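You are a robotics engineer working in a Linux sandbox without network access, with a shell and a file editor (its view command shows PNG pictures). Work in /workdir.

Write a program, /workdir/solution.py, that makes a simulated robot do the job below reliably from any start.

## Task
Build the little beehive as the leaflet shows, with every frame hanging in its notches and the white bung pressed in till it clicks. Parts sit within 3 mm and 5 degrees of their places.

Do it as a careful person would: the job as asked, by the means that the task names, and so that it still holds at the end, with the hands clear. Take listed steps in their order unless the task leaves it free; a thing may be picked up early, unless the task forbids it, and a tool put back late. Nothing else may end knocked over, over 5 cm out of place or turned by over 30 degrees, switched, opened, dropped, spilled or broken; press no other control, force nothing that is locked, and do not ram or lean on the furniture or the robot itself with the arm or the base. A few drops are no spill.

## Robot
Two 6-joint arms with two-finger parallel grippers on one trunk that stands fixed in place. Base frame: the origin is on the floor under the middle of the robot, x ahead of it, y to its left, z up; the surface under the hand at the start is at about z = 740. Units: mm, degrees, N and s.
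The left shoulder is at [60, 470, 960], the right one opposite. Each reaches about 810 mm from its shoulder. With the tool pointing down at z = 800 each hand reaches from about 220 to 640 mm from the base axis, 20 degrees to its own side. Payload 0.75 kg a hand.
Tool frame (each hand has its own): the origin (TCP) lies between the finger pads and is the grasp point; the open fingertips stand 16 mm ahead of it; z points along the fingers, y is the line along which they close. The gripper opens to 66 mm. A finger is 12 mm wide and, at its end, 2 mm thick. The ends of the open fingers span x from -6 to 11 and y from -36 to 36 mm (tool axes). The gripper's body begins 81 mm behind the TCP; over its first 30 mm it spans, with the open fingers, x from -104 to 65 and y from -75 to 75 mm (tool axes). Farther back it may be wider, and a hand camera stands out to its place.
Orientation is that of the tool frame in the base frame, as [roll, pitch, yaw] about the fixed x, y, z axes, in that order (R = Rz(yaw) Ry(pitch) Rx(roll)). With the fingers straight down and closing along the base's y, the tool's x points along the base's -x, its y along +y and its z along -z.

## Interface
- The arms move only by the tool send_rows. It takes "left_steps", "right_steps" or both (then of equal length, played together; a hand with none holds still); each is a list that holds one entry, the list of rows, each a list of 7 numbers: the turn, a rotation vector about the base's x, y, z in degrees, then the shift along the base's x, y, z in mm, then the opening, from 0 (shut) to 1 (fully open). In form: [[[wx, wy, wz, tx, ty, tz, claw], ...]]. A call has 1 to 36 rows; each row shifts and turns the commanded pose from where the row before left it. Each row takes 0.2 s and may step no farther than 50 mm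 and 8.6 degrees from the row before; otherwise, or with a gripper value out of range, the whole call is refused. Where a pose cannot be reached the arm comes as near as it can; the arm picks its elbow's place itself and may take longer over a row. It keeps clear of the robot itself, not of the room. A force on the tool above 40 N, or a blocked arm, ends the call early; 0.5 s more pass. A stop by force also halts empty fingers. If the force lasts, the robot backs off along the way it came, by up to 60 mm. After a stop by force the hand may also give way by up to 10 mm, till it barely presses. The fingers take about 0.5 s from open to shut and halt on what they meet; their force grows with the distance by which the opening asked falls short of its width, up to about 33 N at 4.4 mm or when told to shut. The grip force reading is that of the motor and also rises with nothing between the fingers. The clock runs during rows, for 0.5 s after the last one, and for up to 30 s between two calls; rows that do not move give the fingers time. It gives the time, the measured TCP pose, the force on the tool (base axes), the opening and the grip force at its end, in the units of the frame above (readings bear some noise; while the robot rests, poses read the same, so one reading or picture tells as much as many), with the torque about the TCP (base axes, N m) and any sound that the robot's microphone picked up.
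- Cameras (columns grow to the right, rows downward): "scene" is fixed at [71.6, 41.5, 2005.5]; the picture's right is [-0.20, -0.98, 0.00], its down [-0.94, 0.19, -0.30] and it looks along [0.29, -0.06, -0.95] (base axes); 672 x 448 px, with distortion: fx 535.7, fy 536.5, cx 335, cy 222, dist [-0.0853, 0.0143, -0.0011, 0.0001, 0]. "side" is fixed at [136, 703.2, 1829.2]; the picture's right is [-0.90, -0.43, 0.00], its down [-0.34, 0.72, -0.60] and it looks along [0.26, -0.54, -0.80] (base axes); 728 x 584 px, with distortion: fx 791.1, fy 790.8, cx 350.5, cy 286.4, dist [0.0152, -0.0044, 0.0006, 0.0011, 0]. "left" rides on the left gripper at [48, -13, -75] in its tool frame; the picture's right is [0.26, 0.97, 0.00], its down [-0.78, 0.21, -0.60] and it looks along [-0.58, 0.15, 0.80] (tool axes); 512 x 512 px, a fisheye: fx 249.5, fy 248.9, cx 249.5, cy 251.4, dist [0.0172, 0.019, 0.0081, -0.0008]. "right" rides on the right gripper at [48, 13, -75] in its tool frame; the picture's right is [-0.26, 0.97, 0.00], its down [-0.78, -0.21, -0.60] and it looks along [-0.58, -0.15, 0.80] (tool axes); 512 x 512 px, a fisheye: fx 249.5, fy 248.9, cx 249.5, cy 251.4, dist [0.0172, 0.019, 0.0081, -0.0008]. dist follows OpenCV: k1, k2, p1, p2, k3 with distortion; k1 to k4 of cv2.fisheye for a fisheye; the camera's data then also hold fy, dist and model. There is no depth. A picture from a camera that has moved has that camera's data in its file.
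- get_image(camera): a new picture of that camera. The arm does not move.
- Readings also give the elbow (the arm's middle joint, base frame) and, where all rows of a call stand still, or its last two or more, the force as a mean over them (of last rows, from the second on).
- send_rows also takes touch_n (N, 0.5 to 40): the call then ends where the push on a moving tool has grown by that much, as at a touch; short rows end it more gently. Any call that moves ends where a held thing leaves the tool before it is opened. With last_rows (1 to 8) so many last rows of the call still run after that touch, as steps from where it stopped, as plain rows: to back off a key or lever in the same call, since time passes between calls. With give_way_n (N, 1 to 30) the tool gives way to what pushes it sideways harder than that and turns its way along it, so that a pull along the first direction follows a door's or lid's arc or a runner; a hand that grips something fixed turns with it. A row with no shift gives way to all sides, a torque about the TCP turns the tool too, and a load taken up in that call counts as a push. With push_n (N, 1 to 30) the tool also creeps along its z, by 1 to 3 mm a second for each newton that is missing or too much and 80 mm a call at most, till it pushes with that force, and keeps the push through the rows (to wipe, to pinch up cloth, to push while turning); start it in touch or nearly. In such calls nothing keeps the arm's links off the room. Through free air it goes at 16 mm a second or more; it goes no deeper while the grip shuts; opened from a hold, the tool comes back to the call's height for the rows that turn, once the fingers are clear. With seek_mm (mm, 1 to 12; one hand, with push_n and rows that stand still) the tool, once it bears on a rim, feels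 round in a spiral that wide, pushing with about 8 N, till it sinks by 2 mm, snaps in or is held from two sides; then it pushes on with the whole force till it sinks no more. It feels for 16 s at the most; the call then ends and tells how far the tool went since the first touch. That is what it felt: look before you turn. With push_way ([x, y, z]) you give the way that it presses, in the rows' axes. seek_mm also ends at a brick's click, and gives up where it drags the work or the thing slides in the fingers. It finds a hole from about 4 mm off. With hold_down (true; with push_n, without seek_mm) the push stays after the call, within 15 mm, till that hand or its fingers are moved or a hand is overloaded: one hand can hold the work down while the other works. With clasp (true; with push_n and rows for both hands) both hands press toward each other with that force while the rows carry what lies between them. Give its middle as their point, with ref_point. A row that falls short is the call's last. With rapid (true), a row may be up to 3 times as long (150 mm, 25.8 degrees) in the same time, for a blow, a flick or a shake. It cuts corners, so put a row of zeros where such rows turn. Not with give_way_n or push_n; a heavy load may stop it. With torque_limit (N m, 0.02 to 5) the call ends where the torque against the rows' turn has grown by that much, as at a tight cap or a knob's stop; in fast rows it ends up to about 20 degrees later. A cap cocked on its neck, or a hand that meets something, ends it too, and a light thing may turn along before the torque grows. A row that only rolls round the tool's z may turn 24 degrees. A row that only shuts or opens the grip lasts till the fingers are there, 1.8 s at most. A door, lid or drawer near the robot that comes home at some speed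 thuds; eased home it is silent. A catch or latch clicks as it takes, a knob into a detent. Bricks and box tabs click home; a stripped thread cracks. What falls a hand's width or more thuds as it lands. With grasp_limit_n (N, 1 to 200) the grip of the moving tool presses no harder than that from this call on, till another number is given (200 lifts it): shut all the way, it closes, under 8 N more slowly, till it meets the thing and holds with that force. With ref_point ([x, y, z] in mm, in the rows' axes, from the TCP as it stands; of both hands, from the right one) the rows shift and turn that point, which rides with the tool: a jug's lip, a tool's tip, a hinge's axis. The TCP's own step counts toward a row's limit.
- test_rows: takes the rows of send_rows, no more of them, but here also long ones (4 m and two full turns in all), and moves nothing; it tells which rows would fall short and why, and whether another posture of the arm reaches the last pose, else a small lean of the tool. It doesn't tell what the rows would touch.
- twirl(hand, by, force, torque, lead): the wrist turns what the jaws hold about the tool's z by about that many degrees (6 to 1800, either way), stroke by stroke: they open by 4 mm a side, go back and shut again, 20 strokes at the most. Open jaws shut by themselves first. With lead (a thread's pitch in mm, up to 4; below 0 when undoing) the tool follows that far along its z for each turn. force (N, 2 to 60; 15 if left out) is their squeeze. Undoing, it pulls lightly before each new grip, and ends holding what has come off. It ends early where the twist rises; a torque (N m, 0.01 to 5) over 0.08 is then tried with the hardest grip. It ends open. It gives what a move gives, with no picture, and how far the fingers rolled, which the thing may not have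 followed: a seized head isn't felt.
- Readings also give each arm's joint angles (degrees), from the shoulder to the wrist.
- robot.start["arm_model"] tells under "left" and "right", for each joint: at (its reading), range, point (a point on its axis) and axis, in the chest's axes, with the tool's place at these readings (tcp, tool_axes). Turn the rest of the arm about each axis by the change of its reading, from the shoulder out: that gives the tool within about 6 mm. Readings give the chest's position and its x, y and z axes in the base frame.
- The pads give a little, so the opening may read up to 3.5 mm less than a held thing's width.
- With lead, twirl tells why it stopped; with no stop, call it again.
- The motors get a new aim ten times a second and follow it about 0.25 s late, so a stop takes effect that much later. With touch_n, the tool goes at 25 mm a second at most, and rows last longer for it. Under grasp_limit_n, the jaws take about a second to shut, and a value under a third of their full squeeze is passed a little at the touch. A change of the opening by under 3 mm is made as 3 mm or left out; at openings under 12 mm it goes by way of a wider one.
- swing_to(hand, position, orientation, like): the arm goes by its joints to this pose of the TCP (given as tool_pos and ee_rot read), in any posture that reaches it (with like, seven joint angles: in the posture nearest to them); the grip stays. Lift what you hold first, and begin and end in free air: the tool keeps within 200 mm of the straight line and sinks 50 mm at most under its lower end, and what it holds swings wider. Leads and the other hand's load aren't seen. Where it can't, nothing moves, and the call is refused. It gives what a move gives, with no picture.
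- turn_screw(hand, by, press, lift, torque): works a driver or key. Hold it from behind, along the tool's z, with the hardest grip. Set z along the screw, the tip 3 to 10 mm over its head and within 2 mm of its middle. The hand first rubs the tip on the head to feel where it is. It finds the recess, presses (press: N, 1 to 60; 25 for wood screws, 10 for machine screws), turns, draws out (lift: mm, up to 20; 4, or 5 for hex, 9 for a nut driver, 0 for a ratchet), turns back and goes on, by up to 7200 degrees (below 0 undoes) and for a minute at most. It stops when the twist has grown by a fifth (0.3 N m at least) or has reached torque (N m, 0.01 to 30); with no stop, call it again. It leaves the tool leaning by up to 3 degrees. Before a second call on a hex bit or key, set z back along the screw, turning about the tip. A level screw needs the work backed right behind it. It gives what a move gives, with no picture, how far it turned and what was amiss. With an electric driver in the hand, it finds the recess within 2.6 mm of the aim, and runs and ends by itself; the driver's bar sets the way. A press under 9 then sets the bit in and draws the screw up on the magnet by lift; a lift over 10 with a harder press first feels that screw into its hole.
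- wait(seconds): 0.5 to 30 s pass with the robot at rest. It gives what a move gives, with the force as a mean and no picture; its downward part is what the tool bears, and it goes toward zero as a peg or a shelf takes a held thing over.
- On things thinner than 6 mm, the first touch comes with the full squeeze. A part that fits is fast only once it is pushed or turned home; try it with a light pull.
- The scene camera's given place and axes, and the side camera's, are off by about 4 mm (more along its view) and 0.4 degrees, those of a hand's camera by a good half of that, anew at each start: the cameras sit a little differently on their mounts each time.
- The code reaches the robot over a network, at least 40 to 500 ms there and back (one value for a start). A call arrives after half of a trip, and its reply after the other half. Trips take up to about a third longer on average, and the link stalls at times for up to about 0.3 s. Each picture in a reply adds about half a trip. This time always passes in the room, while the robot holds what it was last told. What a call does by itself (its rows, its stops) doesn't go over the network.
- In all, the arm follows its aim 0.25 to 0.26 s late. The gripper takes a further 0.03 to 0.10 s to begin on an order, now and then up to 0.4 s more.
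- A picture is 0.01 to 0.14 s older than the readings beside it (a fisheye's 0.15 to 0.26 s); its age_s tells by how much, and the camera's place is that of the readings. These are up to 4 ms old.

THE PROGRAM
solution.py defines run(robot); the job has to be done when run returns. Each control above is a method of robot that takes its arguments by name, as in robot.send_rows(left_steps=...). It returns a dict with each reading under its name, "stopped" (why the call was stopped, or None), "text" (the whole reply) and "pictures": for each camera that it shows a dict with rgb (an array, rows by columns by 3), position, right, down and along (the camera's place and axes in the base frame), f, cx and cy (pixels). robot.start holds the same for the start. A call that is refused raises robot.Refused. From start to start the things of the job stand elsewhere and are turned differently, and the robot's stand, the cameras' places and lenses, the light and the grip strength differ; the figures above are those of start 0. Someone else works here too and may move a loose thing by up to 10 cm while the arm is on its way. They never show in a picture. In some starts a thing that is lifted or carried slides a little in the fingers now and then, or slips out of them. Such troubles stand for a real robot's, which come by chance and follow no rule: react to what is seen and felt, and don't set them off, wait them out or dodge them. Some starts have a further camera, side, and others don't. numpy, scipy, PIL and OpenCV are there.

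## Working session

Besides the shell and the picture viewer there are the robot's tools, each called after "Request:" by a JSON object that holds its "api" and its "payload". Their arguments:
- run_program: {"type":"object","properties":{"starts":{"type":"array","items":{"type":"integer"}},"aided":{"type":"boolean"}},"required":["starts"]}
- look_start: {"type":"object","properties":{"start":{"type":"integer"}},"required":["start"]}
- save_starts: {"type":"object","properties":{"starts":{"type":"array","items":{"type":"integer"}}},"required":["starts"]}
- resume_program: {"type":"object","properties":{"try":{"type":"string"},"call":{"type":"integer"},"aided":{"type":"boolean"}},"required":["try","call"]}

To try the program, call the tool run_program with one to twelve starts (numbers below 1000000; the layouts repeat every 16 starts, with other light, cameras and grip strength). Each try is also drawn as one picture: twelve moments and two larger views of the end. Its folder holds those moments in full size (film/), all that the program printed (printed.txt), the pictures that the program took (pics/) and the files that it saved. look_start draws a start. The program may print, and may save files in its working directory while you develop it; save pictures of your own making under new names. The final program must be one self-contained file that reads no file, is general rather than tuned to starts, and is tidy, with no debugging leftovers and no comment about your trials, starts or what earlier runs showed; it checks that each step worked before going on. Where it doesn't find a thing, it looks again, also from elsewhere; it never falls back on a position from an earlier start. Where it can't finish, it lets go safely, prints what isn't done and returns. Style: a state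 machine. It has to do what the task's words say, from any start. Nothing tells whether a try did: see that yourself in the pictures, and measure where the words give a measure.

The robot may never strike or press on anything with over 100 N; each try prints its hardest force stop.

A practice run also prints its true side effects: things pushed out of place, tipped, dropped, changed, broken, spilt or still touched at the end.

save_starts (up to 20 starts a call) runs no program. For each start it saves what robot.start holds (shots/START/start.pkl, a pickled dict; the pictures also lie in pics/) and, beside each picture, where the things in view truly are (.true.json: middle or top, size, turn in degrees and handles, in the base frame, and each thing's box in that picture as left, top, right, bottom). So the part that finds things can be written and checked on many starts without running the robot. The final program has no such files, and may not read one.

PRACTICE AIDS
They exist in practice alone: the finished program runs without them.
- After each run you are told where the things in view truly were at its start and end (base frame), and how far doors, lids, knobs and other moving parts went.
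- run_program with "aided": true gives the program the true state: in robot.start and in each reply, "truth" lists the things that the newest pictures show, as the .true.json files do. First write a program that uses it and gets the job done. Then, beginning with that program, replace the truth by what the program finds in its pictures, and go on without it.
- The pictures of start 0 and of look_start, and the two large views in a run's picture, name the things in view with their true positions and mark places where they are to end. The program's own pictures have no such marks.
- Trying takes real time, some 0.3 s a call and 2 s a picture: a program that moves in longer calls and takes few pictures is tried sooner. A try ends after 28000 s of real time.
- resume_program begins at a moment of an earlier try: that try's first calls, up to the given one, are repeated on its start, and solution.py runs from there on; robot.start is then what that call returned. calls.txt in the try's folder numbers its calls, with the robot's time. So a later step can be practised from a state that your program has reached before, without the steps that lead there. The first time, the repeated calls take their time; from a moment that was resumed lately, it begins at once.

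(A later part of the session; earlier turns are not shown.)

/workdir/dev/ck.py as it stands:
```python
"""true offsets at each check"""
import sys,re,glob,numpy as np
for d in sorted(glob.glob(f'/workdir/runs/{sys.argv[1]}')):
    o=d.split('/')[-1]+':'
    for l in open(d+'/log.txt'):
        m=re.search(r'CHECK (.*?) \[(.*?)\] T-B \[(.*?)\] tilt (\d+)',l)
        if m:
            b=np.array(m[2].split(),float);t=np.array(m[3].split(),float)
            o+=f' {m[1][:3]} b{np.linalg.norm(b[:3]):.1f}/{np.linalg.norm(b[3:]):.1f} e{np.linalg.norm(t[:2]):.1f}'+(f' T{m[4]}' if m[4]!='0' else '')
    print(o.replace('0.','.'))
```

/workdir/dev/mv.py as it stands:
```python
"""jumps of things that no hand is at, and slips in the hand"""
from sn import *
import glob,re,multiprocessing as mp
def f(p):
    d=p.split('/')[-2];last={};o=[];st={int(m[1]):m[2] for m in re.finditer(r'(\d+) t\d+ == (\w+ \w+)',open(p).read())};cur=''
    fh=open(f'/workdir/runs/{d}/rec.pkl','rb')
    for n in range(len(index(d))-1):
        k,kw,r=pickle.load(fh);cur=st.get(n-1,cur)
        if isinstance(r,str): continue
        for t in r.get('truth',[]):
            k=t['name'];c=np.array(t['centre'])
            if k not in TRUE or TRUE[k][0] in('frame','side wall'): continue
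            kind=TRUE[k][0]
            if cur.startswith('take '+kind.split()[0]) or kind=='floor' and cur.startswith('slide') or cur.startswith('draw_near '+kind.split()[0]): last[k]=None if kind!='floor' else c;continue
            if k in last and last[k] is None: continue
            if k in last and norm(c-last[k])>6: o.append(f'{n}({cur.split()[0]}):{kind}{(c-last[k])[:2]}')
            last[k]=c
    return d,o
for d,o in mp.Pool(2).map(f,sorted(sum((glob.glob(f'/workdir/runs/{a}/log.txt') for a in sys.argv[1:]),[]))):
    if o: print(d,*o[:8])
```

Request:
{"api": "run_program", "payload": {"starts": [129,133,138,139,140,143,135,141,128,130,137,142], "aided": true}}

```text
start 129: the program ran to its end; ended at 1602 s after 966 calls; force stops 0; side effects: none; picture: runs/021_start129/film.png
truly, at the start (base frame, mm): hive floor middle [559.0, -46.0, 809.0], turned -83.0 degrees; notched side wall middle [590.0, 296.0, 798.0], turned -103.0 degrees; notched side wall middle [641.0, 285.0, 798.0], turned -103.0 degrees; end wall middle [524.0, 242.0, 798.0], turned -103.0 degrees; entrance wall middle [551.0, 375.0, 798.0], turned -103.0 degrees; wax frame middle [395.0, 413.0, 808.0], turned -92.0 degrees; wax frame middle [393.0, 369.0, 808.0], turned -92.0 degrees; wax frame middle [391.0, 325.0, 808.0], turned -92.0 degrees; wax frame middle [390.0, 281.0, 808.0], turned -92.0 degrees; queen excluder middle [388.0, 237.0, 802.0], turned -92.0 degrees; candy feeder middle [327.0, -138.0, 782.0], turned -38.0 degrees; entrance gate middle [389.0, 110.0, 770.0], turned -90.0 degrees; crown board middle [446.0, -361.0, 751.0], turned -87.0 degrees; hive roof middle [664.0, -368.0, 768.0], turned 89.0 degrees; feed hole bung middle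 [358.0, -38.0, 750.0], turned 113.0 degrees; frame cradle middle [391.0, 325.0, 791.0], turned -92.0 degrees
truly, at the end (base frame, mm): hive floor middle [504.0, 20.0, 809.0], turned -116.0 degrees; notched side wall middle [552.0, -24.0, 802.0], turned -116.0 degrees; notched side wall middle [439.0, 28.0, 802.0], turned -116.0 degrees; end wall middle [450.0, -95.0, 802.0], turned -26.0 degrees; entrance wall middle [544.0, 102.0, 802.0], turned 154.0 degrees; wax frame middle [530.0, 72.0, 809.0], turned -114.0 degrees; wax frame middle [515.0, 41.0, 809.0], turned -115.0 degrees; wax frame middle [500.0, 12.0, 809.0], turned -115.0 degrees; wax frame middle [485.0, -19.0, 809.0], turned -115.0 degrees; queen excluder middle [474.0, -41.0, 803.0], turned -114.0 degrees; candy feeder middle [462.0, -67.0, 794.0], turned 65.0 degrees; entrance gate middle [550.0, 113.0, 778.0], turned 154.0 degrees; crown board middle [497.0, 2.0, 863.0], turned -116.0 degrees; hive roof middle [496.0, 2.0, 876.0], turned 65.0 degrees; feed hole bung middle [464.0, -66.0, 862.0], turned 148.0 degrees; frame cradle middle [391.0, 325.0, 791.0], turned -92.0 degrees
The hive is built.

start 133: the program ran to its end; ended at 1602 s after 965 calls; force stops 1, the hardest at 43 N; side effects: none; picture: runs/021_start133/film.png
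truly, at the start (base frame, mm): hive floor middle [540.0, -48.0, 809.0], turned 2.0 degrees; notched side wall middle [552.0, 251.0, 798.0], turned -90.0 degrees; notched side wall middle [604.0, 251.0, 798.0], turned -90.0 degrees; end wall middle [500.0, 183.0, 798.0], turned -90.0 degrees; entrance wall middle [496.0, 319.0, 798.0], turned -90.0 degrees; wax frame middle [391.0, 329.0, 808.0], turned -96.0 degrees; wax frame middle [386.0, 285.0, 808.0], turned -96.0 degrees; wax frame middle [382.0, 241.0, 808.0], turned -96.0 degrees; wax frame middle [378.0, 197.0, 808.0], turned -96.0 degrees; queen excluder middle [373.0, 154.0, 802.0], turned -96.0 degrees; candy feeder middle [401.0, -232.0, 782.0], turned 138.0 degrees; entrance gate middle [328.0, 42.0, 770.0], turned -86.0 degrees; crown board middle [415.0, -439.0, 751.0], turned -76.0 degrees; hive roof middle [738.0, -470.0, 768.0], turned 27.0 degrees; feed hole bung middle [299.0, -183.0, 750.0], turned 26.0 degrees; small parts block middle [341.0, 15.0, 753.0], turned -86.0 degrees
truly, at the end (base frame, mm): hive floor middle [460.0, -43.0, 809.0], turned -107.0 degrees; notched side wall middle [514.0, -80.0, 802.0], turned -107.0 degrees; notched side wall middle [395.0, -43.0, 802.0], turned -107.0 degrees; end wall middle [422.0, -165.0, 802.0], turned -17.0 degrees; entrance wall middle [487.0, 44.0, 802.0], turned 163.0 degrees; wax frame middle [478.0, 13.0, 809.0], turned -108.0 degrees; wax frame middle [467.0, -19.0, 809.0], turned -108.0 degrees; wax frame middle [458.0, -52.0, 809.0], turned -108.0 degrees; wax frame middle [446.0, -83.0, 809.0], turned -108.0 degrees; queen excluder middle [440.0, -107.0, 803.0], turned -107.0 degrees; candy feeder middle [430.0, -137.0, 794.0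], turned 73.0 degrees; entrance gate middle [492.0, 56.0, 778.0], turned 163.0 degrees; crown board middle [454.0, -62.0, 863.0], turned -107.0 degrees; hive roof middle [454.0, -63.0, 876.0], turned 72.0 degrees
Setback: the right arm stopped: stopped in row 5 (right hand): the force on the tool passed its limit at 43 N (the readings are from after the stop); the commanded pose is now the measured one
The hive is built.

start 138: the program ran to its end; ended at 1667 s after 870 calls; force stops 0; side effects: none; picture: runs/021_start138/film.png
truly, at the start (base frame, mm): hive floor middle [565.0, 0.0, 809.0], turned -112.0 degrees; notched side wall middle [597.0, 335.0, 798.0], turned -78.0 degrees; notched side wall middle [648.0, 346.0, 798.0], turned -78.0 degrees; end wall middle [560.0, 258.0, 798.0], turned -78.0 degrees; entrance wall middle [528.0, 390.0, 798.0], turned -78.0 degrees; wax frame middle [360.0, 446.0, 808.0], turned -78.0 degrees; wax frame middle [369.0, 403.0, 808.0], turned -78.0 degrees; wax frame middle [379.0, 360.0, 808.0], turned -78.0 degrees; wax frame middle [388.0, 317.0, 808.0], turned -78.0 degrees; queen excluder middle [397.0, 274.0, 802.0], turned -78.0 degrees; candy feeder middle [363.0, -122.0, 782.0], turned 69.0 degrees; entrance gate middle [363.0, 114.0, 770.0], turned -105.0 degrees; crown board middle [401.0, -416.0, 751.0], turned 87.0 degrees; hive roof middle [586.0, -324.0, 768.0], turned -89.0 degrees; feed hole bung middle [400.0, -198.0, 750.0], turned -97.0 degrees; small parts block middle [366.0, 85.0, 753.0], turned -105.0 degrees
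truly, at the end (base frame, mm): hive floor middle [474.0, 64.0, 809.0], turned -104.0 degrees; notched side wall middle [530.0, 29.0, 802.0], turned -104.0 degrees; notched side wall middle [409.0, 59.0, 802.0], turned -104.0 degrees; end wall middle [444.0, -60.0, 802.0], turned -14.0 degrees; entrance wall middle [496.0, 153.0, 802.0], turned 166.0 degrees; wax frame middle [488.0, 119.0, 809.0], turned -104.0 degrees; wax frame middle [481.0, 86.0, 809.0], turned -104.0 degrees; wax frame middle [473.0, 54.0, 809.0], turned -104.0 degrees; wax frame middle [463.0, 20.0, 809.0], turned -104.0 degrees; queen excluder middle [458.0, -4.0, 803.0], turned -104.0 degrees; candy feeder middle [454.0, -29.0, 794.0], turned 76.0 degrees; entrance gate middle [499.0, 165.0, 778.0], turned 166.0 degrees; crown board middle [470.0, 45.0, 863.0], turned -104.0 degrees; hive roof middle [471.0, 45.0, 876.0], turned -103.0 degrees; frame cradle middle [379.0, 360.0, 791.0], turned -78.0 degrees
The hive is built.

start 139: the program ran to its end; ended at 1546 s after 877 calls; force stops 0; side effects: none; picture: runs/021_start139/film.png
truly, at the start (base frame, mm): hive floor middle [539.0, -76.0, 809.0], turned -88.0 degrees; notched side wall middle [559.0, 253.0, 798.0], turned -84.0 degrees; notched side wall middle [611.0, 259.0, 798.0], turned -84.0 degrees; end wall middle [515.0, 180.0, 798.0], turned -84.0 degrees; entrance wall middle [496.0, 315.0, 798.0], turned -84.0 degrees; wax frame middle [373.0, 365.0, 808.0], turned -92.0 degrees; wax frame middle [372.0, 321.0, 808.0], turned -92.0 degrees; wax frame middle [370.0, 277.0, 808.0], turned -92.0 degrees; wax frame middle [369.0, 233.0, 808.0], turned -92.0 degrees; queen excluder middle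 [368.0, 189.0, 802.0], turned -92.0 degrees; candy feeder middle [355.0, -133.0, 782.0], turned 13.0 degrees; entrance gate middle [378.0, 35.0, 770.0], turned -92.0 degrees; crown board middle [369.0, -429.0, 751.0], turned -82.0 degrees; hive roof middle [569.0, -453.0, 768.0], turned 81.0 degrees; feed hole bung middle [344.0, -275.0, 750.0], turned 102.0 degrees; frame cradle middle [370.0, 277.0, 791.0], turned -92.0 degrees
truly, at the end (base frame, mm): hive floor middle [521.0, -36.0, 809.0], turned 52.0 degrees; notched side wall middle [485.0, 19.0, 802.0], turned 52.0 degrees; notched side wall middle [583.0, -58.0, 802.0], turned 52.0 degrees; end wall middle [599.0, 65.0, 802.0], turned -38.0 degrees; entrance wall middle [466.0, -108.0, 802.0], turned -38.0 degrees; wax frame middle [486.0, -81.0, 809.0], turned -128.0 degrees; wax frame middle [507.0, -53.0, 809.0], turned -128.0 degrees; wax frame middle [528.0, -27.0, 809.0], turned -128.0 degrees; wax frame middle [550.0, -1.0, 809.0], turned -128.0 degrees; queen excluder middle [564.0, 19.0, 803.0], turned -128.0 degrees; candy feeder middle [581.0, 41.0, 794.0], turned 52.0 degrees; entrance gate middle [458.0, -119.0, 778.0], turned -38.0 degrees; crown board middle [533.0, -19.0, 863.0], turned 52.0 degrees; hive roof middle [536.0, -20.0, 876.0], turned -128.0 degrees; feed hole bung middle [580.0, 41.0, 862.0], turned -12.0 degrees
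The hive is built.

start 140: the program ran to its end; ended at 2380 s after 1063 calls; force stops 0; side effects: none; picture: runs/021_start140/film.png
truly, at the start (base frame, mm): hive floor middle [563.0, -114.0, 809.0], turned -95.0 degrees; notched side wall middle [601.0, 224.0, 798.0], turned -92.0 degrees; notched side wall middle [653.0, 222.0, 798.0], turned -92.0 degrees; end wall middle [547.0, 158.0, 798.0], turned -92.0 degrees; entrance wall middle [548.0, 294.0, 798.0], turned -92.0 degrees; wax frame middle [374.0, 315.0, 808.0], turned -84.0 degrees; wax frame middle [379.0, 271.0, 808.0], turned -84.0 degrees; wax frame middle [384.0, 228.0, 808.0], turned -84.0 degrees; wax frame middle [388.0, 184.0, 808.0], turned -84.0 degrees; queen excluder middle [393.0, 140.0, 802.0], turned -84.0 degrees; candy feeder middle [436.0, -195.0, 782.0], turned -176.0 degrees; entrance gate middle [313.0, -62.0, 770.0], turned -91.0 degrees; crown board middle [399.0, -403.0, 751.0], turned -87.0 degrees; hive roof middle [604.0, -433.0, 768.0], turned -91.0 degrees; feed hole bung middle [431.0, -49.0, 750.0], turned -78.0 degrees; frame cradle middle [384.0, 228.0, 791.0], turned -84.0 degrees
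truly, at the end (base frame, mm): hive floor middle [544.0, -67.0, 809.0], turned -124.0 degrees; notched side wall middle [584.0, -119.0, 802.0], turned -124.0 degrees; notched side wall middle [481.0, -49.0, 802.0], turned -124.0 degrees; end wall middle [473.0, -173.0, 802.0], turned 146.0 degrees; entrance wall middle [595.0, 9.0, 802.0], turned 146.0 degrees; wax frame middle [575.0, -19.0, 809.0], turned -125.0 degrees; wax frame middle [557.0, -47.0, 809.0], turned -124.0 degrees; candy feeder middle [490.0, -148.0, 794.0], turned -124.0 degrees; entrance gate middle [603.0, 20.0, 778.0], turned 146.0 degrees; crown board middle [534.0, -83.0, 863.0], turned -124.0 degrees; hive roof middle [534.0, -83.0, 876.0], turned -123.0 degrees; feed hole bung middle [492.0, -147.0, 862.0], turned -67.0 degrees
The hive is built.

start 143: the program ran to its end; ended at 1855 s after 1109 calls; force stops 0; side effects: none; picture: runs/021_start143/film.png
truly, at the start (base frame, mm): hive floor middle [537.0, -51.0, 809.0], turned -3.0 degrees; notched side wall middle [584.0, 314.0, 798.0], turned -106.0 degrees; notched side wall middle [634.0, 300.0, 798.0], turned -106.0 degrees; end wall middle [515.0, 263.0, 798.0], turned -106.0 degrees; entrance wall middle [549.0, 395.0, 798.0], turned -106.0 degrees; wax frame middle [366.0, 415.0, 808.0], turned -88.0 degrees; wax frame middle [367.0, 371.0, 808.0], turned -88.0 degrees; wax frame middle [369.0, 327.0, 808.0], turned -88.0 degrees; wax frame middle [371.0, 283.0, 808.0], turned -88.0 degrees; queen excluder middle [373.0, 239.0, 802.0], turned -88.0 degrees; candy feeder middle [326.0, -112.0, 782.0], turned 16.0 degrees; entrance gate middle [323.0, 138.0, 770.0], turned -80.0 degrees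; crown board middle [355.0, -337.0, 751.0], turned -95.0 degrees; hive roof middle [599.0, -363.0, 768.0], turned 26.0 degrees; feed hole bung middle [497.0, 78.0, 750.0], turned 95.0 degrees; small parts block middle [338.0, 113.0, 753.0], turned -80.0 degrees
truly, at the end (base frame, mm): hive floor middle [408.0, -37.0, 809.0], turned 8.0 degrees; notched side wall middle [420.0, 27.0, 802.0], turned 8.0 degrees; notched side wall middle [436.0, -96.0, 802.0], turned 8.0 degrees; end wall middle [534.0, -20.0, 802.0], turned 98.0 degrees; entrance wall middle [317.0, -49.0, 802.0], turned -82.0 degrees; wax frame middle [350.0, -44.0, 809.0], turned -173.0 degrees; wax frame middle [383.0, -40.0, 809.0], turned -172.0 degrees; wax frame middle [419.0, -37.0, 809.0], turned -173.0 degrees; wax frame middle [451.0, -30.0, 809.0], turned -173.0 degrees; queen excluder middle [476.0, -28.0, 803.0], turned -172.0 degrees; candy feeder middle [505.0, -26.0, 794.0], turned 8.0 degrees; entrance gate middle [304.0, -50.0, 778.0], turned -82.0 degrees; crown board middle [428.0, -35.0, 863.0], turned 8.0 degrees; hive roof middle [428.0, -34.0, 876.0], turned 8.0 degrees; feed hole bung middle [503.0, -25.0, 862.0], turned 145.0 degrees; frame cradle middle [369.0, 327.0, 791.0], turned -88.0 degrees
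Setback: the feeder does not go in
The hive is built.

start 135: the program ran to its end; ended at 1592 s after 958 calls; force stops 0; side effects: none; picture: runs/021_start135/film.png
truly, at the start (base frame, mm): hive floor middle [595.0, -111.0, 809.0], turned -165.0 degrees; notched side wall middle [643.0, 214.0, 798.0], turned -89.0 degrees; notched side wall middle [695.0, 215.0, 798.0], turned -89.0 degrees; end wall middle [592.0, 145.0, 798.0], turned -89.0 degrees; entrance wall middle [586.0, 281.0, 798.0], turned -89.0 degrees; wax frame middle [414.0, 383.0, 808.0], turned -75.0 degrees; wax frame middle [425.0, 341.0, 808.0], turned -75.0 degrees; wax frame middle [437.0, 298.0, 808.0], turned -75.0 degrees; wax frame middle [448.0, 256.0, 808.0], turned -75.0 degrees; queen excluder middle [460.0, 213.0, 802.0], turned -75.0 degrees; candy feeder middle [390.0, -108.0, 782.0], turned -5.0 degrees; entrance gate middle [460.0, 116.0, 770.0], turned -80.0 degrees; crown board middle [433.0, -351.0, 751.0], turned -88.0 degrees; hive roof middle [650.0, -475.0, 768.0], turned 99.0 degrees; feed hole bung middle [584.0, 36.0, 750.0], turned 173.0 degrees; frame cradle middle [437.0, 298.0, 791.0], turned -75.0 degrees
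truly, at the end (base frame, mm): hive floor middle [453.0, -61.0, 809.0], turned -2.0 degrees; notched side wall middle [476.0, 0.0, 802.0], turned -2.0 degrees; notched side wall middle [472.0, -124.0, 802.0], turned -2.0 degrees; end wall middle [581.0, -65.0, 802.0], turned -92.0 degrees; entrance wall middle [363.0, -59.0, 802.0], turned -92.0 degrees; wax frame middle [397.0, -59.0, 809.0], turned 178.0 degrees; wax frame middle [431.0, -60.0, 809.0], turned 178.0 degrees; wax frame middle [464.0, -61.0, 809.0], turned 178.0 degrees; candy feeder middle [550.0, -64.0, 794.0], turned -2.0 degrees; entrance gate middle [350.0, -59.0, 778.0], turned -92.0 degrees; crown board middle [473.0, -61.0, 863.0], turned -2.0 degrees; hive roof middle [473.0, -61.0, 876.0], turned 178.0 degrees; feed hole bung middle [549.0, -64.0, 862.0], turned 172.0 degrees; frame cradle middle [437.0, 298.0, 791.0], turned -75.0 degrees
Setback: the entrance wall has moved
The hive is built.

start 141: the program ran to its end; ended at 1628 s after 881 calls; force stops 0; side effects: none; picture: runs/021_start141/film.png
truly, at the start (base frame, mm): hive floor middle [477.0, -13.0, 809.0], turned -87.0 degrees; notched side wall middle [559.0, 341.0, 798.0], turned -98.0 degrees; notched side wall middle [611.0, 334.0, 798.0], turned -98.0 degrees; end wall middle [498.0, 282.0, 798.0], turned -98.0 degrees; entrance wall middle [514.0, 417.0, 798.0], turned -98.0 degrees; wax frame middle [358.0, 418.0, 808.0], turned -84.0 degrees; wax frame middle [363.0, 374.0, 808.0], turned -84.0 degrees; wax frame middle [367.0, 331.0, 808.0], turned -84.0 degrees; wax frame middle [372.0, 287.0, 808.0], turned -84.0 degrees; queen excluder middle [377.0, 243.0, 802.0], turned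 -84.0 degrees; candy feeder middle [325.0, -109.0, 782.0], turned 168.0 degrees; entrance gate middle [314.0, 82.0, 770.0], turned -91.0 degrees; crown board middle [428.0, -415.0, 751.0], turned -103.0 degrees; hive roof middle [623.0, -385.0, 768.0], turned 90.0 degrees; feed hole bung middle [600.0, -65.0, 750.0], turned 21.0 degrees; frame cradle middle [367.0, 331.0, 791.0], turned -84.0 degrees
truly, at the end (base frame, mm): hive floor middle [458.0, 46.0, 809.0], turned -111.0 degrees; notched side wall middle [509.0, 4.0, 802.0], turned -111.0 degrees; notched side wall middle [392.0, 48.0, 802.0], turned -111.0 degrees; end wall middle [414.0, -73.0, 802.0], turned -21.0 degrees; entrance wall middle [490.0, 131.0, 802.0], turned 159.0 degrees; wax frame middle [479.0, 99.0, 809.0], turned -111.0 degrees; wax frame middle [456.0, 35.0, 809.0], turned -110.0 degrees; wax frame middle [443.0, 3.0, 809.0], turned -111.0 degrees; queen excluder middle [432.0, -19.0, 803.0], turned -111.0 degrees; candy feeder middle [423.0, -45.0, 794.0], turned -111.0 degrees; entrance gate middle [495.0, 143.0, 778.0], turned 159.0 degrees; crown board middle [452.0, 27.0, 863.0], turned -110.0 degrees; hive roof middle [452.0, 26.0, 876.0], turned -110.0 degrees; feed hole bung middle [425.0, -44.0, 862.0], turned -22.0 degrees; frame cradle middle [367.0, 331.0, 791.0], turned -84.0 degrees
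The hive is built.

start 128: the program ran to its end; ended at 1742 s after 933 calls; force stops 0; side effects: none; picture: runs/021_start128/film.png
truly, at the start (base frame, mm): hive floor middle [544.0, -141.0, 809.0], turned -170.0 degrees; notched side wall middle [572.0, 196.0, 798.0], turned -84.0 degrees; notched side wall middle [624.0, 201.0, 798.0], turned -84.0 degrees; end wall middle [527.0, 123.0, 798.0], turned -84.0 degrees; entrance wall middle [510.0, 258.0, 798.0], turned -84.0 degrees; wax frame middle [383.0, 355.0, 808.0], turned -84.0 degrees; wax frame middle [387.0, 311.0, 808.0], turned -84.0 degrees; wax frame middle [391.0, 267.0, 808.0], turned -84.0 degrees; wax frame middle [396.0, 224.0, 808.0], turned -84.0 degrees; queen excluder middle [400.0, 180.0, 802.0], turned -84.0 degrees; candy feeder middle [353.0, -162.0, 782.0], turned -1.0 degrees; entrance gate middle [317.0, 52.0, 770.0], turned -80.0 degrees; crown board middle [364.0, -383.0, 751.0], turned -86.0 degrees; hive roof middle [581.0, -421.0, 768.0], turned 85.0 degrees; feed hole bung middle [479.0, 6.0, 750.0], turned -103.0 degrees; small parts block middle [332.0, 27.0, 753.0], turned -80.0 degrees
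truly, at the end (base frame, mm): hive floor middle [435.0, -73.0, 809.0], turned 45.0 degrees; notched side wall middle [405.0, -15.0, 802.0], turned 45.0 degrees; notched side wall middle [492.0, -103.0, 802.0], turned 45.0 degrees; end wall middle [524.0, 18.0, 802.0], turned -45.0 degrees; entrance wall middle [371.0, -138.0, 802.0], turned -45.0 degrees; wax frame middle [394.0, -115.0, 809.0], turned -136.0 degrees; wax frame middle [420.0, -91.0, 809.0], turned -135.0 degrees; wax frame middle [467.0, -43.0, 809.0], turned -136.0 degrees; queen excluder middle [483.0, -24.0, 803.0], turned -135.0 degrees; candy feeder middle [502.0, -4.0, 794.0], turned 46.0 degrees; entrance gate middle [362.0, -147.0, 778.0], turned -45.0 degrees; crown board middle [448.0, -59.0, 863.0], turned 45.0 degrees; hive roof middle [449.0, -58.0, 876.0], turned -135.0 degrees; feed hole bung middle [502.0, -4.0, 862.0], turned -79.0 degrees
Setback: the bung has moved
The hive is built.

start 130: the program ran to its end; ended at 1636 s after 943 calls; force stops 0; side effects: none; picture: runs/021_start130/film.png
truly, at the start (base frame, mm): hive floor middle [566.0, -108.0, 809.0], turned -90.0 degrees; notched side wall middle [549.0, 217.0, 798.0], turned -92.0 degrees; notched side wall middle [601.0, 215.0, 798.0], turned -92.0 degrees; end wall middle [495.0, 150.0, 798.0], turned -92.0 degrees; entrance wall middle [495.0, 286.0, 798.0], turned -92.0 degrees; wax frame middle [356.0, 319.0, 808.0], turned -86.0 degrees; wax frame middle [359.0, 275.0, 808.0], turned -86.0 degrees; wax frame middle [362.0, 231.0, 808.0], turned -86.0 degrees; wax frame middle [365.0, 187.0, 808.0], turned -86.0 degrees; queen excluder middle [368.0, 143.0, 802.0], turned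 -86.0 degrees; candy feeder middle [427.0, 5.0, 782.0], turned -14.0 degrees; entrance gate middle [315.0, -48.0, 770.0], turned -78.0 degrees; crown board middle [450.0, -450.0, 751.0], turned -67.0 degrees; hive roof middle [685.0, -490.0, 768.0], turned -92.0 degrees; feed hole bung middle [410.0, -192.0, 750.0], turned 35.0 degrees; frame cradle middle [362.0, 231.0, 791.0], turned -86.0 degrees
truly, at the end (base frame, mm): hive floor middle [514.0, -26.0, 809.0], turned 15.0 degrees; notched side wall middle [518.0, 39.0, 802.0], turned 15.0 degrees; notched side wall middle [549.0, -81.0, 802.0], turned 15.0 degrees; end wall middle [637.0, 7.0, 802.0], turned -75.0 degrees; entrance wall middle [426.0, -50.0, 802.0], turned -75.0 degrees; wax frame middle [490.0, -31.0, 809.0], turned -166.0 degrees; wax frame middle [525.0, -25.0, 809.0], turned -166.0 degrees; wax frame middle [556.0, -14.0, 809.0], turned -166.0 degrees; queen excluder middle [580.0, -8.0, 803.0], turned -166.0 degrees; candy feeder middle [609.0, -3.0, 794.0], turned -166.0 degrees; entrance gate middle [413.0, -53.0, 778.0], turned -75.0 degrees; crown board middle [534.0, -21.0, 863.0], turned 15.0 degrees; hive roof middle [534.0, -20.0, 876.0], turned -165.0 degrees; feed hole bung middle [607.0, -1.0, 862.0], turned -52.0 degrees
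The hive is built.

start 137: the program ran to its end; ended at 1620 s after 852 calls; force stops 0; side effects: none; picture: runs/021_start137/film.png
truly, at the start (base frame, mm): hive floor middle [537.0, -11.0, 809.0], turned -123.0 degrees; notched side wall middle [575.0, 317.0, 798.0], turned -77.0 degrees; notched side wall middle [625.0, 329.0, 798.0], turned -77.0 degrees; end wall middle [540.0, 239.0, 798.0], turned -77.0 degrees; entrance wall middle [505.0, 371.0, 798.0], turned -77.0 degrees; wax frame middle [353.0, 382.0, 808.0], turned -89.0 degrees; wax frame middle [354.0, 338.0, 808.0], turned -89.0 degrees; wax frame middle [354.0, 294.0, 808.0], turned -89.0 degrees; wax frame middle [354.0, 250.0, 808.0], turned -89.0 degrees; queen excluder middle [355.0, 206.0, 802.0], turned -89.0 degrees; candy feeder middle [354.0, -105.0, 782.0], turned -14.0 degrees; entrance gate middle [330.0, 99.0, 770.0], turned -91.0 degrees; crown board middle [398.0, -336.0, 751.0], turned -96.0 degrees; hive roof middle [605.0, -332.0, 768.0], turned -86.0 degrees; feed hole bung middle [293.0, -152.0, 750.0], turned -6.0 degrees; small parts block middle [340.0, 71.0, 753.0], turned -91.0 degrees
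truly, at the end (base frame, mm): hive floor middle [479.0, 31.0, 809.0], turned -101.0 degrees; notched side wall middle [537.0, 1.0, 802.0], turned -101.0 degrees; notched side wall middle [415.0, 24.0, 802.0], turned -101.0 degrees; end wall middle [456.0, -93.0, 802.0], turned -10.0 degrees; entrance wall middle [496.0, 120.0, 802.0], turned 169.0 degrees; wax frame middle [490.0, 89.0, 809.0], turned -100.0 degrees; wax frame middle [485.0, 56.0, 809.0], turned -100.0 degrees; wax frame middle [477.0, 23.0, 809.0], turned -101.0 degrees; wax frame middle [472.0, -11.0, 809.0], turned -100.0 degrees; queen excluder middle [467.0, -35.0, 803.0], turned -100.0 degrees; candy feeder middle [462.0, -63.0, 794.0], turned 79.0 degrees; entrance gate middle [499.0, 133.0, 778.0], turned 169.0 degrees; crown board middle [477.0, 12.0, 863.0], turned -101.0 degrees; hive roof middle [476.0, 11.0, 876.0], turned 79.0 degrees; frame cradle middle [354.0, 294.0, 791.0], turned -89.0 degrees
The hive is built.

start 142: the program ran to its end; ended at 1547 s after 899 calls; force stops 0; side effects: none; picture: runs/021_start142/film.png
truly, at the start (base frame, mm): hive floor middle [567.0, -21.0, 809.0], turned 88.0 degrees; notched side wall middle [585.0, 337.0, 798.0], turned -87.0 degrees; notched side wall middle [637.0, 340.0, 798.0], turned -87.0 degrees; end wall middle [536.0, 267.0, 798.0], turned -87.0 degrees; entrance wall middle [525.0, 402.0, 798.0], turned -87.0 degrees; wax frame middle [408.0, 393.0, 808.0], turned -101.0 degrees; wax frame middle [399.0, 349.0, 808.0], turned -101.0 degrees; wax frame middle [391.0, 306.0, 808.0], turned -101.0 degrees; wax frame middle [383.0, 263.0, 808.0], turned -101.0 degrees; queen excluder middle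 [375.0, 220.0, 802.0], turned -101.0 degrees; candy feeder middle [314.0, -97.0, 782.0], turned -174.0 degrees; entrance gate middle [403.0, 105.0, 770.0], turned -120.0 degrees; crown board middle [357.0, -321.0, 751.0], turned -89.0 degrees; hive roof middle [573.0, -337.0, 768.0], turned -101.0 degrees; feed hole bung middle [435.0, -148.0, 750.0], turned 139.0 degrees; small parts block middle [398.0, 76.0, 753.0], turned -120.0 degrees
truly, at the end (base frame, mm): hive floor middle [512.0, 52.0, 809.0], turned -102.0 degrees; notched side wall middle [569.0, 19.0, 802.0], turned -102.0 degrees; notched side wall middle [447.0, 45.0, 802.0], turned -102.0 degrees; end wall middle [486.0, -73.0, 802.0], turned -12.0 degrees; entrance wall middle [531.0, 141.0, 802.0], turned 168.0 degrees; wax frame middle [524.0, 109.0, 809.0], turned -102.0 degrees; wax frame middle [517.0, 74.0, 809.0], turned -102.0 degrees; wax frame middle [511.0, 41.0, 809.0], turned -102.0 degrees; wax frame middle [504.0, 9.0, 809.0], turned -102.0 degrees; queen excluder middle [497.0, -15.0, 803.0], turned -102.0 degrees; candy feeder middle [491.0, -44.0, 794.0], turned -102.0 degrees; entrance gate middle [533.0, 154.0, 778.0], turned 168.0 degrees; crown board middle [509.0, 33.0, 863.0], turned -102.0 degrees; hive roof middle [509.0, 32.0, 876.0], turned -102.0 degrees; feed hole bung middle [493.0, -42.0, 862.0], turned 109.0 degrees; frame cradle middle [391.0, 306.0, 791.0], turned -101.0 degrees
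Setback: the bung is not where it was
The hive is built.
```

```bash
cd /workdir/dev && export OMP_NUM_THREADS=1 OPENBLAS_NUM_THREADS=1; cp -r ../src /tmp/src_021; df -h /workdir | tail -1; python3 ck.py '021*' | cut -c1-250; python3 mv.py '021*' | cut -c1-400; ./lg '021*' | cut -c1-300
```

```text
/dev/vda        252G   26G   56G  32% /
021_start128: bun b1.4/.0 e3.6 sid b.9/.1 e.6 sid b.6/.4 e.5 end b.7/.3 e1.4 ent b.4/.4 e.4 gat b.9/.5 e.8 T2 fee b.5/.4 e.6 exc b1.1/.5 e.1 fra b1.7/1.0 e.2 fra b.8/.7 e.6 fra b2.1/.6 e.1 fra b1.0/1.0 e.2 cro b.5/.1 e.5 bun b.1/.1 e1.0 bun b.4/.6 e1
021_start129: sid b.8/.6 e.3 sid b.7/.5 e.6 end b.8/.5 e.6 ent b.4/.4 e1.6 gat b.7/.9 e.1 T1 fee b1.2/.4 e1.1 exc b.5/1.2 e.6 fra b1.0/.9 e.7 fra b.7/.8 e.7 fra b.4/1.1 e.5 fra b.5/1.2 e.5 cro b.9/.2 e.7 bun b1.2/.1 e1.0 T1 bun b1.0/.4 e1.1 roo b1.2/
021_start130: fee b.9/.2 e2.4 sid b.9/.5 e.6 sid b.6/.6 e1.2 end b.6/.4 e1.8 ent b.5/.2 e.7 gat b.3/.7 e.1 T2 fee b.8/.6 e.9 exc b.6/.9 e1.0 fra b1.1/.6 e.4 fra b1.6/.9 e.7 fra b1.5/.8 e.3 fra b.7/.7 e.3 cro b.5/.3 e.6 bun b.5/.1 e.1 T1 bun b.3/.4 e.
021_start133: sid b.8/.4 e.8 sid b.3/.2 e1.0 end b.6/.2 e.0 ent b.2/.1 e.7 gat b.8/.5 e1.7 T1 fee b.4/.4 e.2 exc b1.1/.5 e.4 fra b1.7/.2 e.4 fra b.7/.5 e1.1 fra b.9/.2 e1.5 fra b1.0/.4 e.9 cro b.5/.2 e.9 bun b.9/.0 e.9 T1 bun b.9/.1 e.1 roo b1.7/.1 e
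021_start135: fee b1.1/.4 e1.5 sid b.3/.2 e.6 sid b.7/.2 e.2 end b.8/.5 e.8 ent b.7/.2 e.5 gat b.9/.7 e.8 T1 fee b.6/.2 e.1 exc b1.8/.1 e.2 fra b2.2/.2 e.4 fra b1.0/.5 e.1 fra b2.0/.1 e.1 fra b1.7/.2 e.4 cro b.6/.1 e.6 bun b.8/.3 e.3 T3 bun b.5/.1 e.
021_start137: sid b.4/.2 e.4 sid b.2/.2 e.6 end b.4/.2 e.8 ent b.4/.4 e1.1 gat b.6/.7 e.5 T1 fee b1.7/.5 e1.3 exc b.4/.4 e.8 fra b1.0/.4 e.3 fra b1.2/.0 e1.2 fra b1.3/.3 e.5 fra b.5/.2 e.5 cro b1.3/.2 e.1 bun b1.7/.2 e1.0 T2 bun b1.4/.3 e1.2 roo b1.1
021_start138: sid b.9/.5 e.3 sid b.2/.3 e.1 end b.5/.4 e1.1 ent b.2/.1 e.4 gat b.9/.5 e1.0 fee b1.7/1.0 e1.7 exc b.8/.5 e.6 fra b1.1/.4 e.8 fra b.5/.7 e.8 fra b.8/.4 e1.4 fra b.6/.5 e.8 cro b.9/.3 e.4 bun b1.5/.3 e1.1 T3 bun b1.4/.9 e1.1 T2 roo b1.5/
021_start139: sid b.9/.5 e.8 sid b.8/.1 e1.2 end b.5/.4 e.5 ent b.6/.3 e.5 gat b.3/.5 e1.0 fee b.3/.1 e.9 exc b1.7/.2 e.1 fra b.9/.2 e.3 fra b.7/.3 e.9 fra b1.1/.4 e1.4 fra b.4/.1 e.6 cro b1.0/.1 e.4 bun b1.5/.3 e.4 T3 bun b.7/.2 e.7 roo b1.1/.3 e2.3
021_start140: fee b.5/.0 e1.1 sid b.5/1.0 e.3 sid b.9/.4 e.4 end b.7/.2 e1.1 ent b.7/.4 e.3 gat b.4/.7 e.1 T1 fee b.2/.4 e.7 exc b.9/.4 e.1 fra b.8/.9 e.1 fra b.5/1.1 e.3 fra b.7/1.2 e.3 fra b.9/1.2 e.8 cro b.9/.1 e.6 bun b1.2/.1 e.9 bun b1.3/.4 e.8 
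021_start141: sid b1.0/.4 e.4 fee b1.3/.3 e1.5 sid b.2/.3 e1.1 end b.5/.3 e.7 ent b.2/.2 e.9 gat b.6/.5 e.5 fee b1.7/.5 e.8 exc b.9/.5 e.7 fra b1.8/.2 e.2 fra b1.2/.3 e.9 fra b1.3/.5 e.2 fra b1.0/1.0 e1.0 cro b.6/.1 e.9 bun b.9/.2 e.9 T1 bun b.7/.9 e
021_start142: sid b1.4/.3 e1.6 bun b1.2/.0 e6.1 sid b.3/.2 e.5 end b.6/.5 e1.1 ent b.4/.3 e1.4 gat b.7/.4 e1.4 T1 fee b1.1/.6 e.5 exc b.9/.2 e.4 fra b.3/.3 e1.0 fra b.9/.3 e.6 fra b1.1/.2 e.6 fra b.3/.2 e.3 cro b.9/.3 e.2 bun b.9/.2 e.3 T1 bun b1.2/.
021_start143: sid b.2/.2 e.9 sid b.2/.3 e.7 end b.2/.3 e.8 ent b1.1/.2 e1.4 gat b.7/.4 e1.3 T1 fee b.6/.4 e.4 exc b.9/.5 e.9 fra b1.2/.5 e1.0 fra b1.3/.2 e.8 fra b.6/.2 e1.3 fra b.5/.4 e.8 cro b.3/.4 e.7 bun b.2/.2 e1.2 bun b.4/.4 e1.2 roo b.6/.6 e.2
021_start135 165(take):entrance wall[-9.0 -1.0]
021_start128: 17:SLIDE_H 44:SET_ASI 44:bunL20x2 74:SLIDE_H 96:sidL40x9 160:sidL60x10 223:SLIDE_H 249:endL40x10 316:entL60x9 375:SLIDE_H 398:gatR20x8 455:feeR30x5 501:SLIDE_H 524:excL30x4 564:fraL30x4 609:fraL30x5 662:fraL30x5 711:fraL40x5 762:croR10x4 806:bunL30 <808 bung has moved> 815:bunL30x4 887
021_start129: 17:SLIDE_H 39:sidL60x10 107:sidL40/x10 179:SLIDE_H 209:endL40x9 274:SLIDE_H 298:entL30x8 360:gatL30x23 460:SLIDE_H 483:feeR20x7 541:excL30x4 591:fraL30x4 637:fraL20x4 677:fraL20x5 728:fraL20x4 775:croR30x5 824:bunR20x4 893:DRAW_NE 918:rooR30x5 964:FINISH END 966 t1602 cpu174
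021_start130: 21:SET_ASI 21:feeR20x2 55:SLIDE_H 73:sidL50x7 135:sidL40x11 205:SLIDE_H 227:endR50/x14 306:entL40x7 357:gatL20x6 409:feeR20x6 462:SLIDE_H 487:SLIDE_H 505:excL50x5 550:fraL40x5 598:fraL40x5 649:fraL30x4 692:fraL30x5 746:croR30x4 792:bunR50x5 864:DRAW_NE 893:rooR40x4 941:FINISH END 943 t
021_start133: 19:sidL50x7 74:SLIDE_H 108:SLIDE_H 138:sidL20/x7 187:endL20x9 236:SLIDE_H 260:SLIDE_H 279:SLIDE_H 297:SLIDE_H 317:SLIDE_H 335:SLIDE_H 354:entL30x7 406:SLIDE_H 432:SLIDE_H 451:SLIDE_H 473:SLIDE_H 491:gatL30x6 547:feeR10x6 595:excL50x4 637:fraL40x4 680:fraL30x5 732:fraL20x5 775:fraL20x4 
021_start135: 17:SLIDE_H 46:SET_ASI 46:feeR10x2 71:SLIDE_H 94:sidL40x7 154:sidL40/x11 228:SLIDE_H 251:endL40x9 310:SLIDE_H 336:entL30 <338 entrance wall has moved> 345:entL30x7 400:gatL30x19 490:feeR30x6 540:excL60x4 581:fraL40x4 624:fraL40x5 671:fraL30x4 713:fraL30x4 758:croR20x4 800:bunL50x5 881:D
021_start137: 19:SLIDE_H 49:sidL30x7 107:sidL20/x8 165:endL10x9 223:SLIDE_H 247:entL20x8 299:gatL20x6 350:feeR20x9 422:excL40x4 468:fraL30x4 512:fraL20x6 570:fraL20x5 618:fraL10x5 669:croR30x4 711:bunR10x3 768:DRAW_NE 793:rooR30x7 850:FINISH END 852 t1620 cpu157
021_start138: 19:SLIDE_H 41:sidL60x8 104:sidL20x8 166:endL40x7 221:entL10x9 288:gatL20x7 344:feeR20x19 460:excL30x5 510:fraL20x5 563:fraL20x5 615:fraL10x4 662:fraL10x4 706:croR30x5 750:bunR20x4 818:rooR40x5 868:FINISH END 870 t1666 cpu149
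021_start139: 3BADFIND:block 20:SLIDE_H 42:sidL60x8 99:sidL40x8 159:SLIDE_H 186:SLIDE_H 205:endL40x14 300:entL50x8 353:gatR20x6 402:feeL30x6 456:excL30x6 499:fraL30x5 548:fraL40x5 597:fraL40x4 646:fraL40x5 701:croR30x5 751:bunR50x3 824:rooR30x6 875:FINISH END 877 t1546 cpu172
021_start140: 19:SET_ASI 19:feeR10x2 51:SLIDE_H 70:sidL60x10 141:sidL50/x34 308:SLIDE_H 334:SLIDE_H 355:endL40x10 427:entL68x8 483:gatR20x7 537:SLIDE_H 567:SLIDE_H 589:feeR10x7 644:excL50x7 701:fraL50x6 754:fraL40x4 799:fraL40x4 846:fraL50x4 899:croR20x6 948:bunR20x3 1006:rooR20x6 1061:FINISH END 10
021_start141: 19:sidL50x9 90:SET_ASI 90:feeR10x2 123:SLIDE_H 151:sidL20x8 196:endL40x8 248:entL10x8 300:gatL20x28 418:feeR20x8 487:excL20x4 526:fraL20x5 575:fraL20x4 618:fraL10x4 661:fraL10x4 703:croR30x4 744:bunR30x3 811:DRAW_NE 834:rooR30x4 879:FINISH END 881 t1628 cpu179
021_start142: 19:SLIDE_H 41:sidL30x7 93:SET_ASI 93:bunR10x2 124:SLIDE_H 153:SLIDE_H 175:sidL30x8 227:endL40x9 292:SLIDE_H 317:entL20x8 370:gatL20x9 431:feeR30x9 501:excL30x4 541BADFIND:bung 541:fraL20x4 585:fraL20x7 643:fraL20x4 684:fraL20x4 725:croR40x5 771:bunR60 773BADFIND:bung <773 bung is not w
021_start143: 17:SLIDE_H 48:sidL30x7 98:sidL40/x8 160:endL20x9 218:SLIDE_H 247:entL30x8 305:gatL20x6 355:feeR30x21 <495 feeder does not go in>x16 588:SLIDE_H 614:excL30x7 672:fraL30x4 715:fraL20x6 768:fraL20x4 812:fraL20x4 846:croR20x23 975:bunL30x3 1043:rooR20x7 1107:FINISH END 1109 t1855 cpu215
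```

```bash
cd /workdir/dev && ls ../runs/021_start133 | grep -v pkl; grep -n TROUBLE ../runs/021_start133/log.txt | cut -c1-150; n=$(grep TROUBLE ../runs/021_start133/log.txt | head -1 | cut -d' ' -f1); ./lg 021_start133 $((n-25)) $((n+12)) | cut -c1-200
```

```text
calls.txt
film
film.png
index.npy
log.txt
pics
printed.txt
solution.py
492:904 t1502 TROUBLE the right arm stopped: stopped in row 5 (right hand): the force on the tool passed its limit at 43 N (the readings are from afte
881 z4 [.4 .2 2.0 -.1 -.8 .2] hand [.0 .0 -1.3] Fz 3.2 T-B [-.2 -.1 -.5] tilt 1
884 z4 [-.3 -.2 .4 .3 .3 .0] hand [.0 .2 -1.5] Fz 6.8 T-B [-.7 .4 .1] tilt 2
886 >> {'heard': 'snap'}
886 == release bung
889 == check bung
892 CHECK bung [-.3 .6 .6 -.0 -.0 .0] T-B [.1 -.9 -.6] tilt 1
892 == press bung
904 >> {'stopped': 'stopped in row 5 (right hand): the force on the tool passed its limit at 43 N (the readings are from after the stop); the commanded pose is now the measur
904 TROUBLE the right arm stopped: stopped in row 5 (right hand): the force on the tool passed its limit at 43 N (the readings are from after the stop); the commanded pose is
904 == recover bung
911 == check bung
914 CHECK bung [-.2 .7 .6 -.1 -.1 .0] T-B [-.1 .0 -.6] tilt 0
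914 == choose bung
915 plan 1 [453.3 -35.8 -107.1]
915 == take roof right grip [9.8 -.0 56.4] tilt 50 lean 0 slide .0 cost .6
```

```bash
cd /workdir/dev && ./lg 021_start143 355 590 | cut -c1-170
```

```text
355 plan 5 [487.5 -55.5 -18.4] exc->(467,-35,19)
355 == take feeder right grip [15.5 24.9 87.4] tilt 30 lean 0 slide .0 cost .3
378 == carry feeder
383 == insert feeder
389 z140 [-6.6 1.0 1.8 -.1 2.4 3.4] hand [-1.5 -.4 .2] Fz -2.6 T-B [.2 .0 -.8] tilt 3
395 z140 [-5.9 .8 .7 .0 2.0 2.9] hand [-1.5 -.2 .2] Fz -6.3 T-B [-.3 -.5 -.7] tilt 2
401 z140 [-3.7 .2 -.1 .0 1.5 2.3] hand [-1.5 -.2 .3] Fz .6 T-B [.3 -.5 -.9] tilt 2
407 z140 [.8 -1.6 -.4 -.0 .9 2.1] hand [-1.6 .1 .3] Fz -6.3 T-B [.6 -.4 -.6] tilt 1
413 z140 [-1.7 -1.7 .1 -.1 .9 1.1] hand [-1.5 -.0 .4] Fz 2.0 T-B [.3 -.7 -.0] tilt 1
419 z140 [-5.9 -7.3 15.7 -1.7 1.3 .3] hand [-1.6 -.3 .2] Fz 2.9 T-B [.2 -.8 -.7] tilt 2
424 z140 [-3.9 -6.6 9.2 -1.3 1.2 .4] hand [-1.6 -.4 .2] Fz 4.1 T-B [.2 -1.0 -1.2] tilt 2
430 z140 [-2.5 -2.3 6.0 -.5 .5 .0] hand [-1.6 -.4 .3] Fz .0 T-B [.1 -.7 -1.0] tilt 1
435 z140 [-5.0 -3.5 8.9 -1.3 .8 .1] hand [-1.6 -.8 -.2] Fz 2.0 T-B [.1 -.3 -1.8] tilt 1
441 z140 [1.2 1.4 1.5 .5 -.2 .2] hand [-1.5 -.5 .1] Fz -5.3 T-B [.5 -.5 -1.5] tilt 0
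447 z106 [-1.4 .4 -7.6 .2 -.1 .4] hand [-1.4 -.4 .0] Fz -3.3 T-B [-.1 -.6 -1.4] tilt 0
452 z106 [-.4 .1 .1 .1 .4 .2] hand [-1.4 -.2 -.0] Fz -5.6 T-B [-.0 -.2 -1.1] tilt 1
457 z70 [-.9 .1 1.1 .0 .3 .2] hand [-1.0 -.1 .3] Fz -1.8 T-B [.6 .2 -.1] tilt 0
461 z11 [-2.2 -1.7 7.9 -.7 1.0 -.4] hand [-1.1 .1 .6] Fz -.4 T-B [-.3 .9 -.9] tilt 1
467 z11 [.5 1.8 .6 .2 2.0 2.0] hand [-1.4 .3 1.0] Fz -2.9 T-B [-.4 .0 -.5] tilt 2
473 z11 [1.3 2.4 -.2 1.0 -.5 .0] hand [-1.6 .3 1.2] Fz 1.1 T-B [-.4 .2 -.8] tilt 1
479 z11 [.1 -1.1 -.0 -.2 1.2 2.6] hand [-1.5 .4 1.1] Fz -2.3 T-B [-.3 .8 -1.0] tilt 1
482 z140 [-2.7 -.3 6.3 -.2 .7 .5] hand [-1.6 .5 1.4] Fz -5.8 T-B [-.3 -.2 -.3] tilt 1
485 z140 [-3.4 -3.1 6.6 -1.0 .6 -.5] hand [-1.7 .3 1.4] Fz -.9 T-B [.3 -.1 -.6] tilt 1
490 z140 [-.9 -3.0 10.3 -.6 .4 .1] hand [-1.8 .6 1.5] Fz -6.7 T-B [.4 .2 -.3] tilt 1
495 z140 [-.5 -2.1 7.1 -.2 .4 .0] hand [-1.7 .3 1.6] Fz -3.4 T-B [-.1 .5 -1.1] tilt 1
495 TROUBLE the feeder does not go in
495 == recover feeder
500 == carry feeder
505 == insert feeder
511 z140 [-2.3 -1.8 3.6 .5 2.2 3.2] hand [-1.6 .3 2.5] Fz -7.5 T-B [.7 1.2 .4] tilt 2
515 z140 [-2.9 -4.4 10.0 -1.7 .7 .1] hand [-1.7 -.2 1.6] Fz -.4 T-B [.8 .6 -1.0] tilt 2
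519 z140 [-.7 -.1 .2 .0 -.2 .1] hand [-1.6 -.2 1.5] Fz .1 T-B [.0 1.0 -1.2] tilt 0
523 z106 [-4.9 -4.3 8.0 -1.0 1.4 .9] hand [-1.8 -.4 1.2] Fz 1.8 T-B [.4 .5 -2.0] tilt 1
529 z106 [-2.3 -.1 4.1 -.1 -.0 .0] hand [-1.6 -.2 1.2] Fz 1.4 T-B [.8 .5 -1.1] tilt 0
535 z106 [-2.2 -3.9 5.6 -.6 .8 .2] hand [-1.5 -.0 1.1] Fz 1.1 T-B [.7 .0 -1.6] tilt 1
541 z106 [-2.3 -2.2 -.7 -.5 .4 .4] hand [-1.6 -.0 .9] Fz -2.6 T-B [-.1 -.6 -1.3] tilt 0
545 z140 [.5 .9 1.1 .6 -.0 .7] hand [-1.5 -.0 1.4] Fz .4 T-B [.4 .3 -1.1] tilt 1
551 z106 [-1.0 .2 .8 -.2 .2 .2] hand [-1.4 .1 1.2] Fz -3.4 T-B [-.0 .4 -.8] tilt 0
554 z106 [-.8 -.1 1.0 -.2 .2 .2] hand [-1.4 .2 1.2] Fz 3.0 T-B [.2 .1 -1.0] tilt 0
558 z70 [-.6 -.5 .5 .1 .4 .4] hand [-1.2 .2 1.4] Fz .4 T-B [.5 .2 -.5] tilt 0
564 z11 [-1.1 2.2 .5 .7 -.2 -.2] hand [-1.4 .3 1.7] Fz -3.2 T-B [.2 .2 -.5] tilt 1
570 z11 [2.3 .5 -1.1 .4 1.3 3.3] hand [-1.5 .2 1.6] Fz -3.7 T-B [.1 .5 -.8] tilt 1
575 z11 [.3 -.0 .8 .2 .2 .1] hand [-1.5 .3 1.5] Fz -2.3 T-B [.5 -.1 -.8] tilt 0
578 z0 [-.7 -3.1 5.9 -.5 1.5 2.5] hand [-1.6 .4 1.3] Fz 5.1 T-B [-.4 .4 -.8] tilt 1
581 z0 [-.1 1.0 .3 .3 -.9 -1.8] hand [-1.7 .4 1.6] Fz 7.1 T-B [.5 .2 -.3] tilt 0
581 == release feeder
584 == check feeder
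587 CHECK feeder [-.4 .0 .5 -.2 .0 -.4] T-B [-.1 .4 -.5] tilt 0
587 == choose feeder
588 plan 4 [494.8 -53.2 -14.4] exc->(405,-43,8)
588 == slide_hive excluder
```

```bash
cd /workdir/dev && cat jl | head -30; sed -n 1,25p rw.py | cut -c1-220
```

```text
#!/bin/bash
python3 /workdir/dev/r2.py "$@" | sed -E 's/  */ /g; s/([^0-9])0\./\1./g; s/\[ /[/g'
"""rw.py kinds|all looks runs... : replays the looks of each carry and insert; errors against the truth"""
from sn import *
import glob,re,multiprocessing as mp,types
class Rp:
    def get_image(s,camera): return s.q.pop(0)
def err(J,p,truth):
    S.REC[0]=types.SimpleNamespace(truth=truth);c=true_poses(p.kind);h=true_poses('floor')
    if not c or not h: return None
    T,t=min(c,key=lambda v:norm((v[0]-p.pose)[:3,3]));m=TRUE[t['name']][1]
    b=apply(p.pose,m)-apply(J.hive.pose,TRUE['hive floor'][1])
    return (apply(T,m)-h[0][1]['centre'])-apply(turned(z=.6*wrap(h[0][1]['yaw']-yaw_of(J.hive.pose))),b)
def case(a,hook=None):
    d,n0,n1,kind,looks=a;J=job(d,n0,'carry');J.robot=R=Rp();p=J.part;arm=J.way.arm;A={a.side:a for a in J.arms};n=n0;k=0;E=[]
    if J.base is not J.hive: return a,E
    while n<n1 and k<=looks:
        n+=1;name,kw,r=call(d,n)
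        if isinstance(r,str): break
        if name!='get_image': A[kw.get('hand') or ('left' if 'left_steps' in kw else 'right')].note(r);continue
        R.q=[r];eyes=[A[kw['camera']]]
        if eyes[0] is not arm: n+=1;R.q.append(call(d,n)[2]);eyes.append(arm)
        truth=sum((x.get('truth',[]) for x in R.q),[])
        if k==getattr(S,'PK',-1): g=np.random.default_rng(n);p.local=PAD@pose(S.PERT*g.normal(size=3)*(2,0,2),(0,S.PERT*3*g.normal(),0))@inverse(PAD)@p.local
        if k==1: arm.tool.loosen(2*arm.WOBBLE)
        if k: J.hive.loosen(ON_TABLE*(1 if k==1 else .3))
        J.watch(eyes,p,(2,3,.5)[min(k,2)]);e=err(J,p,truth);k+=1
```

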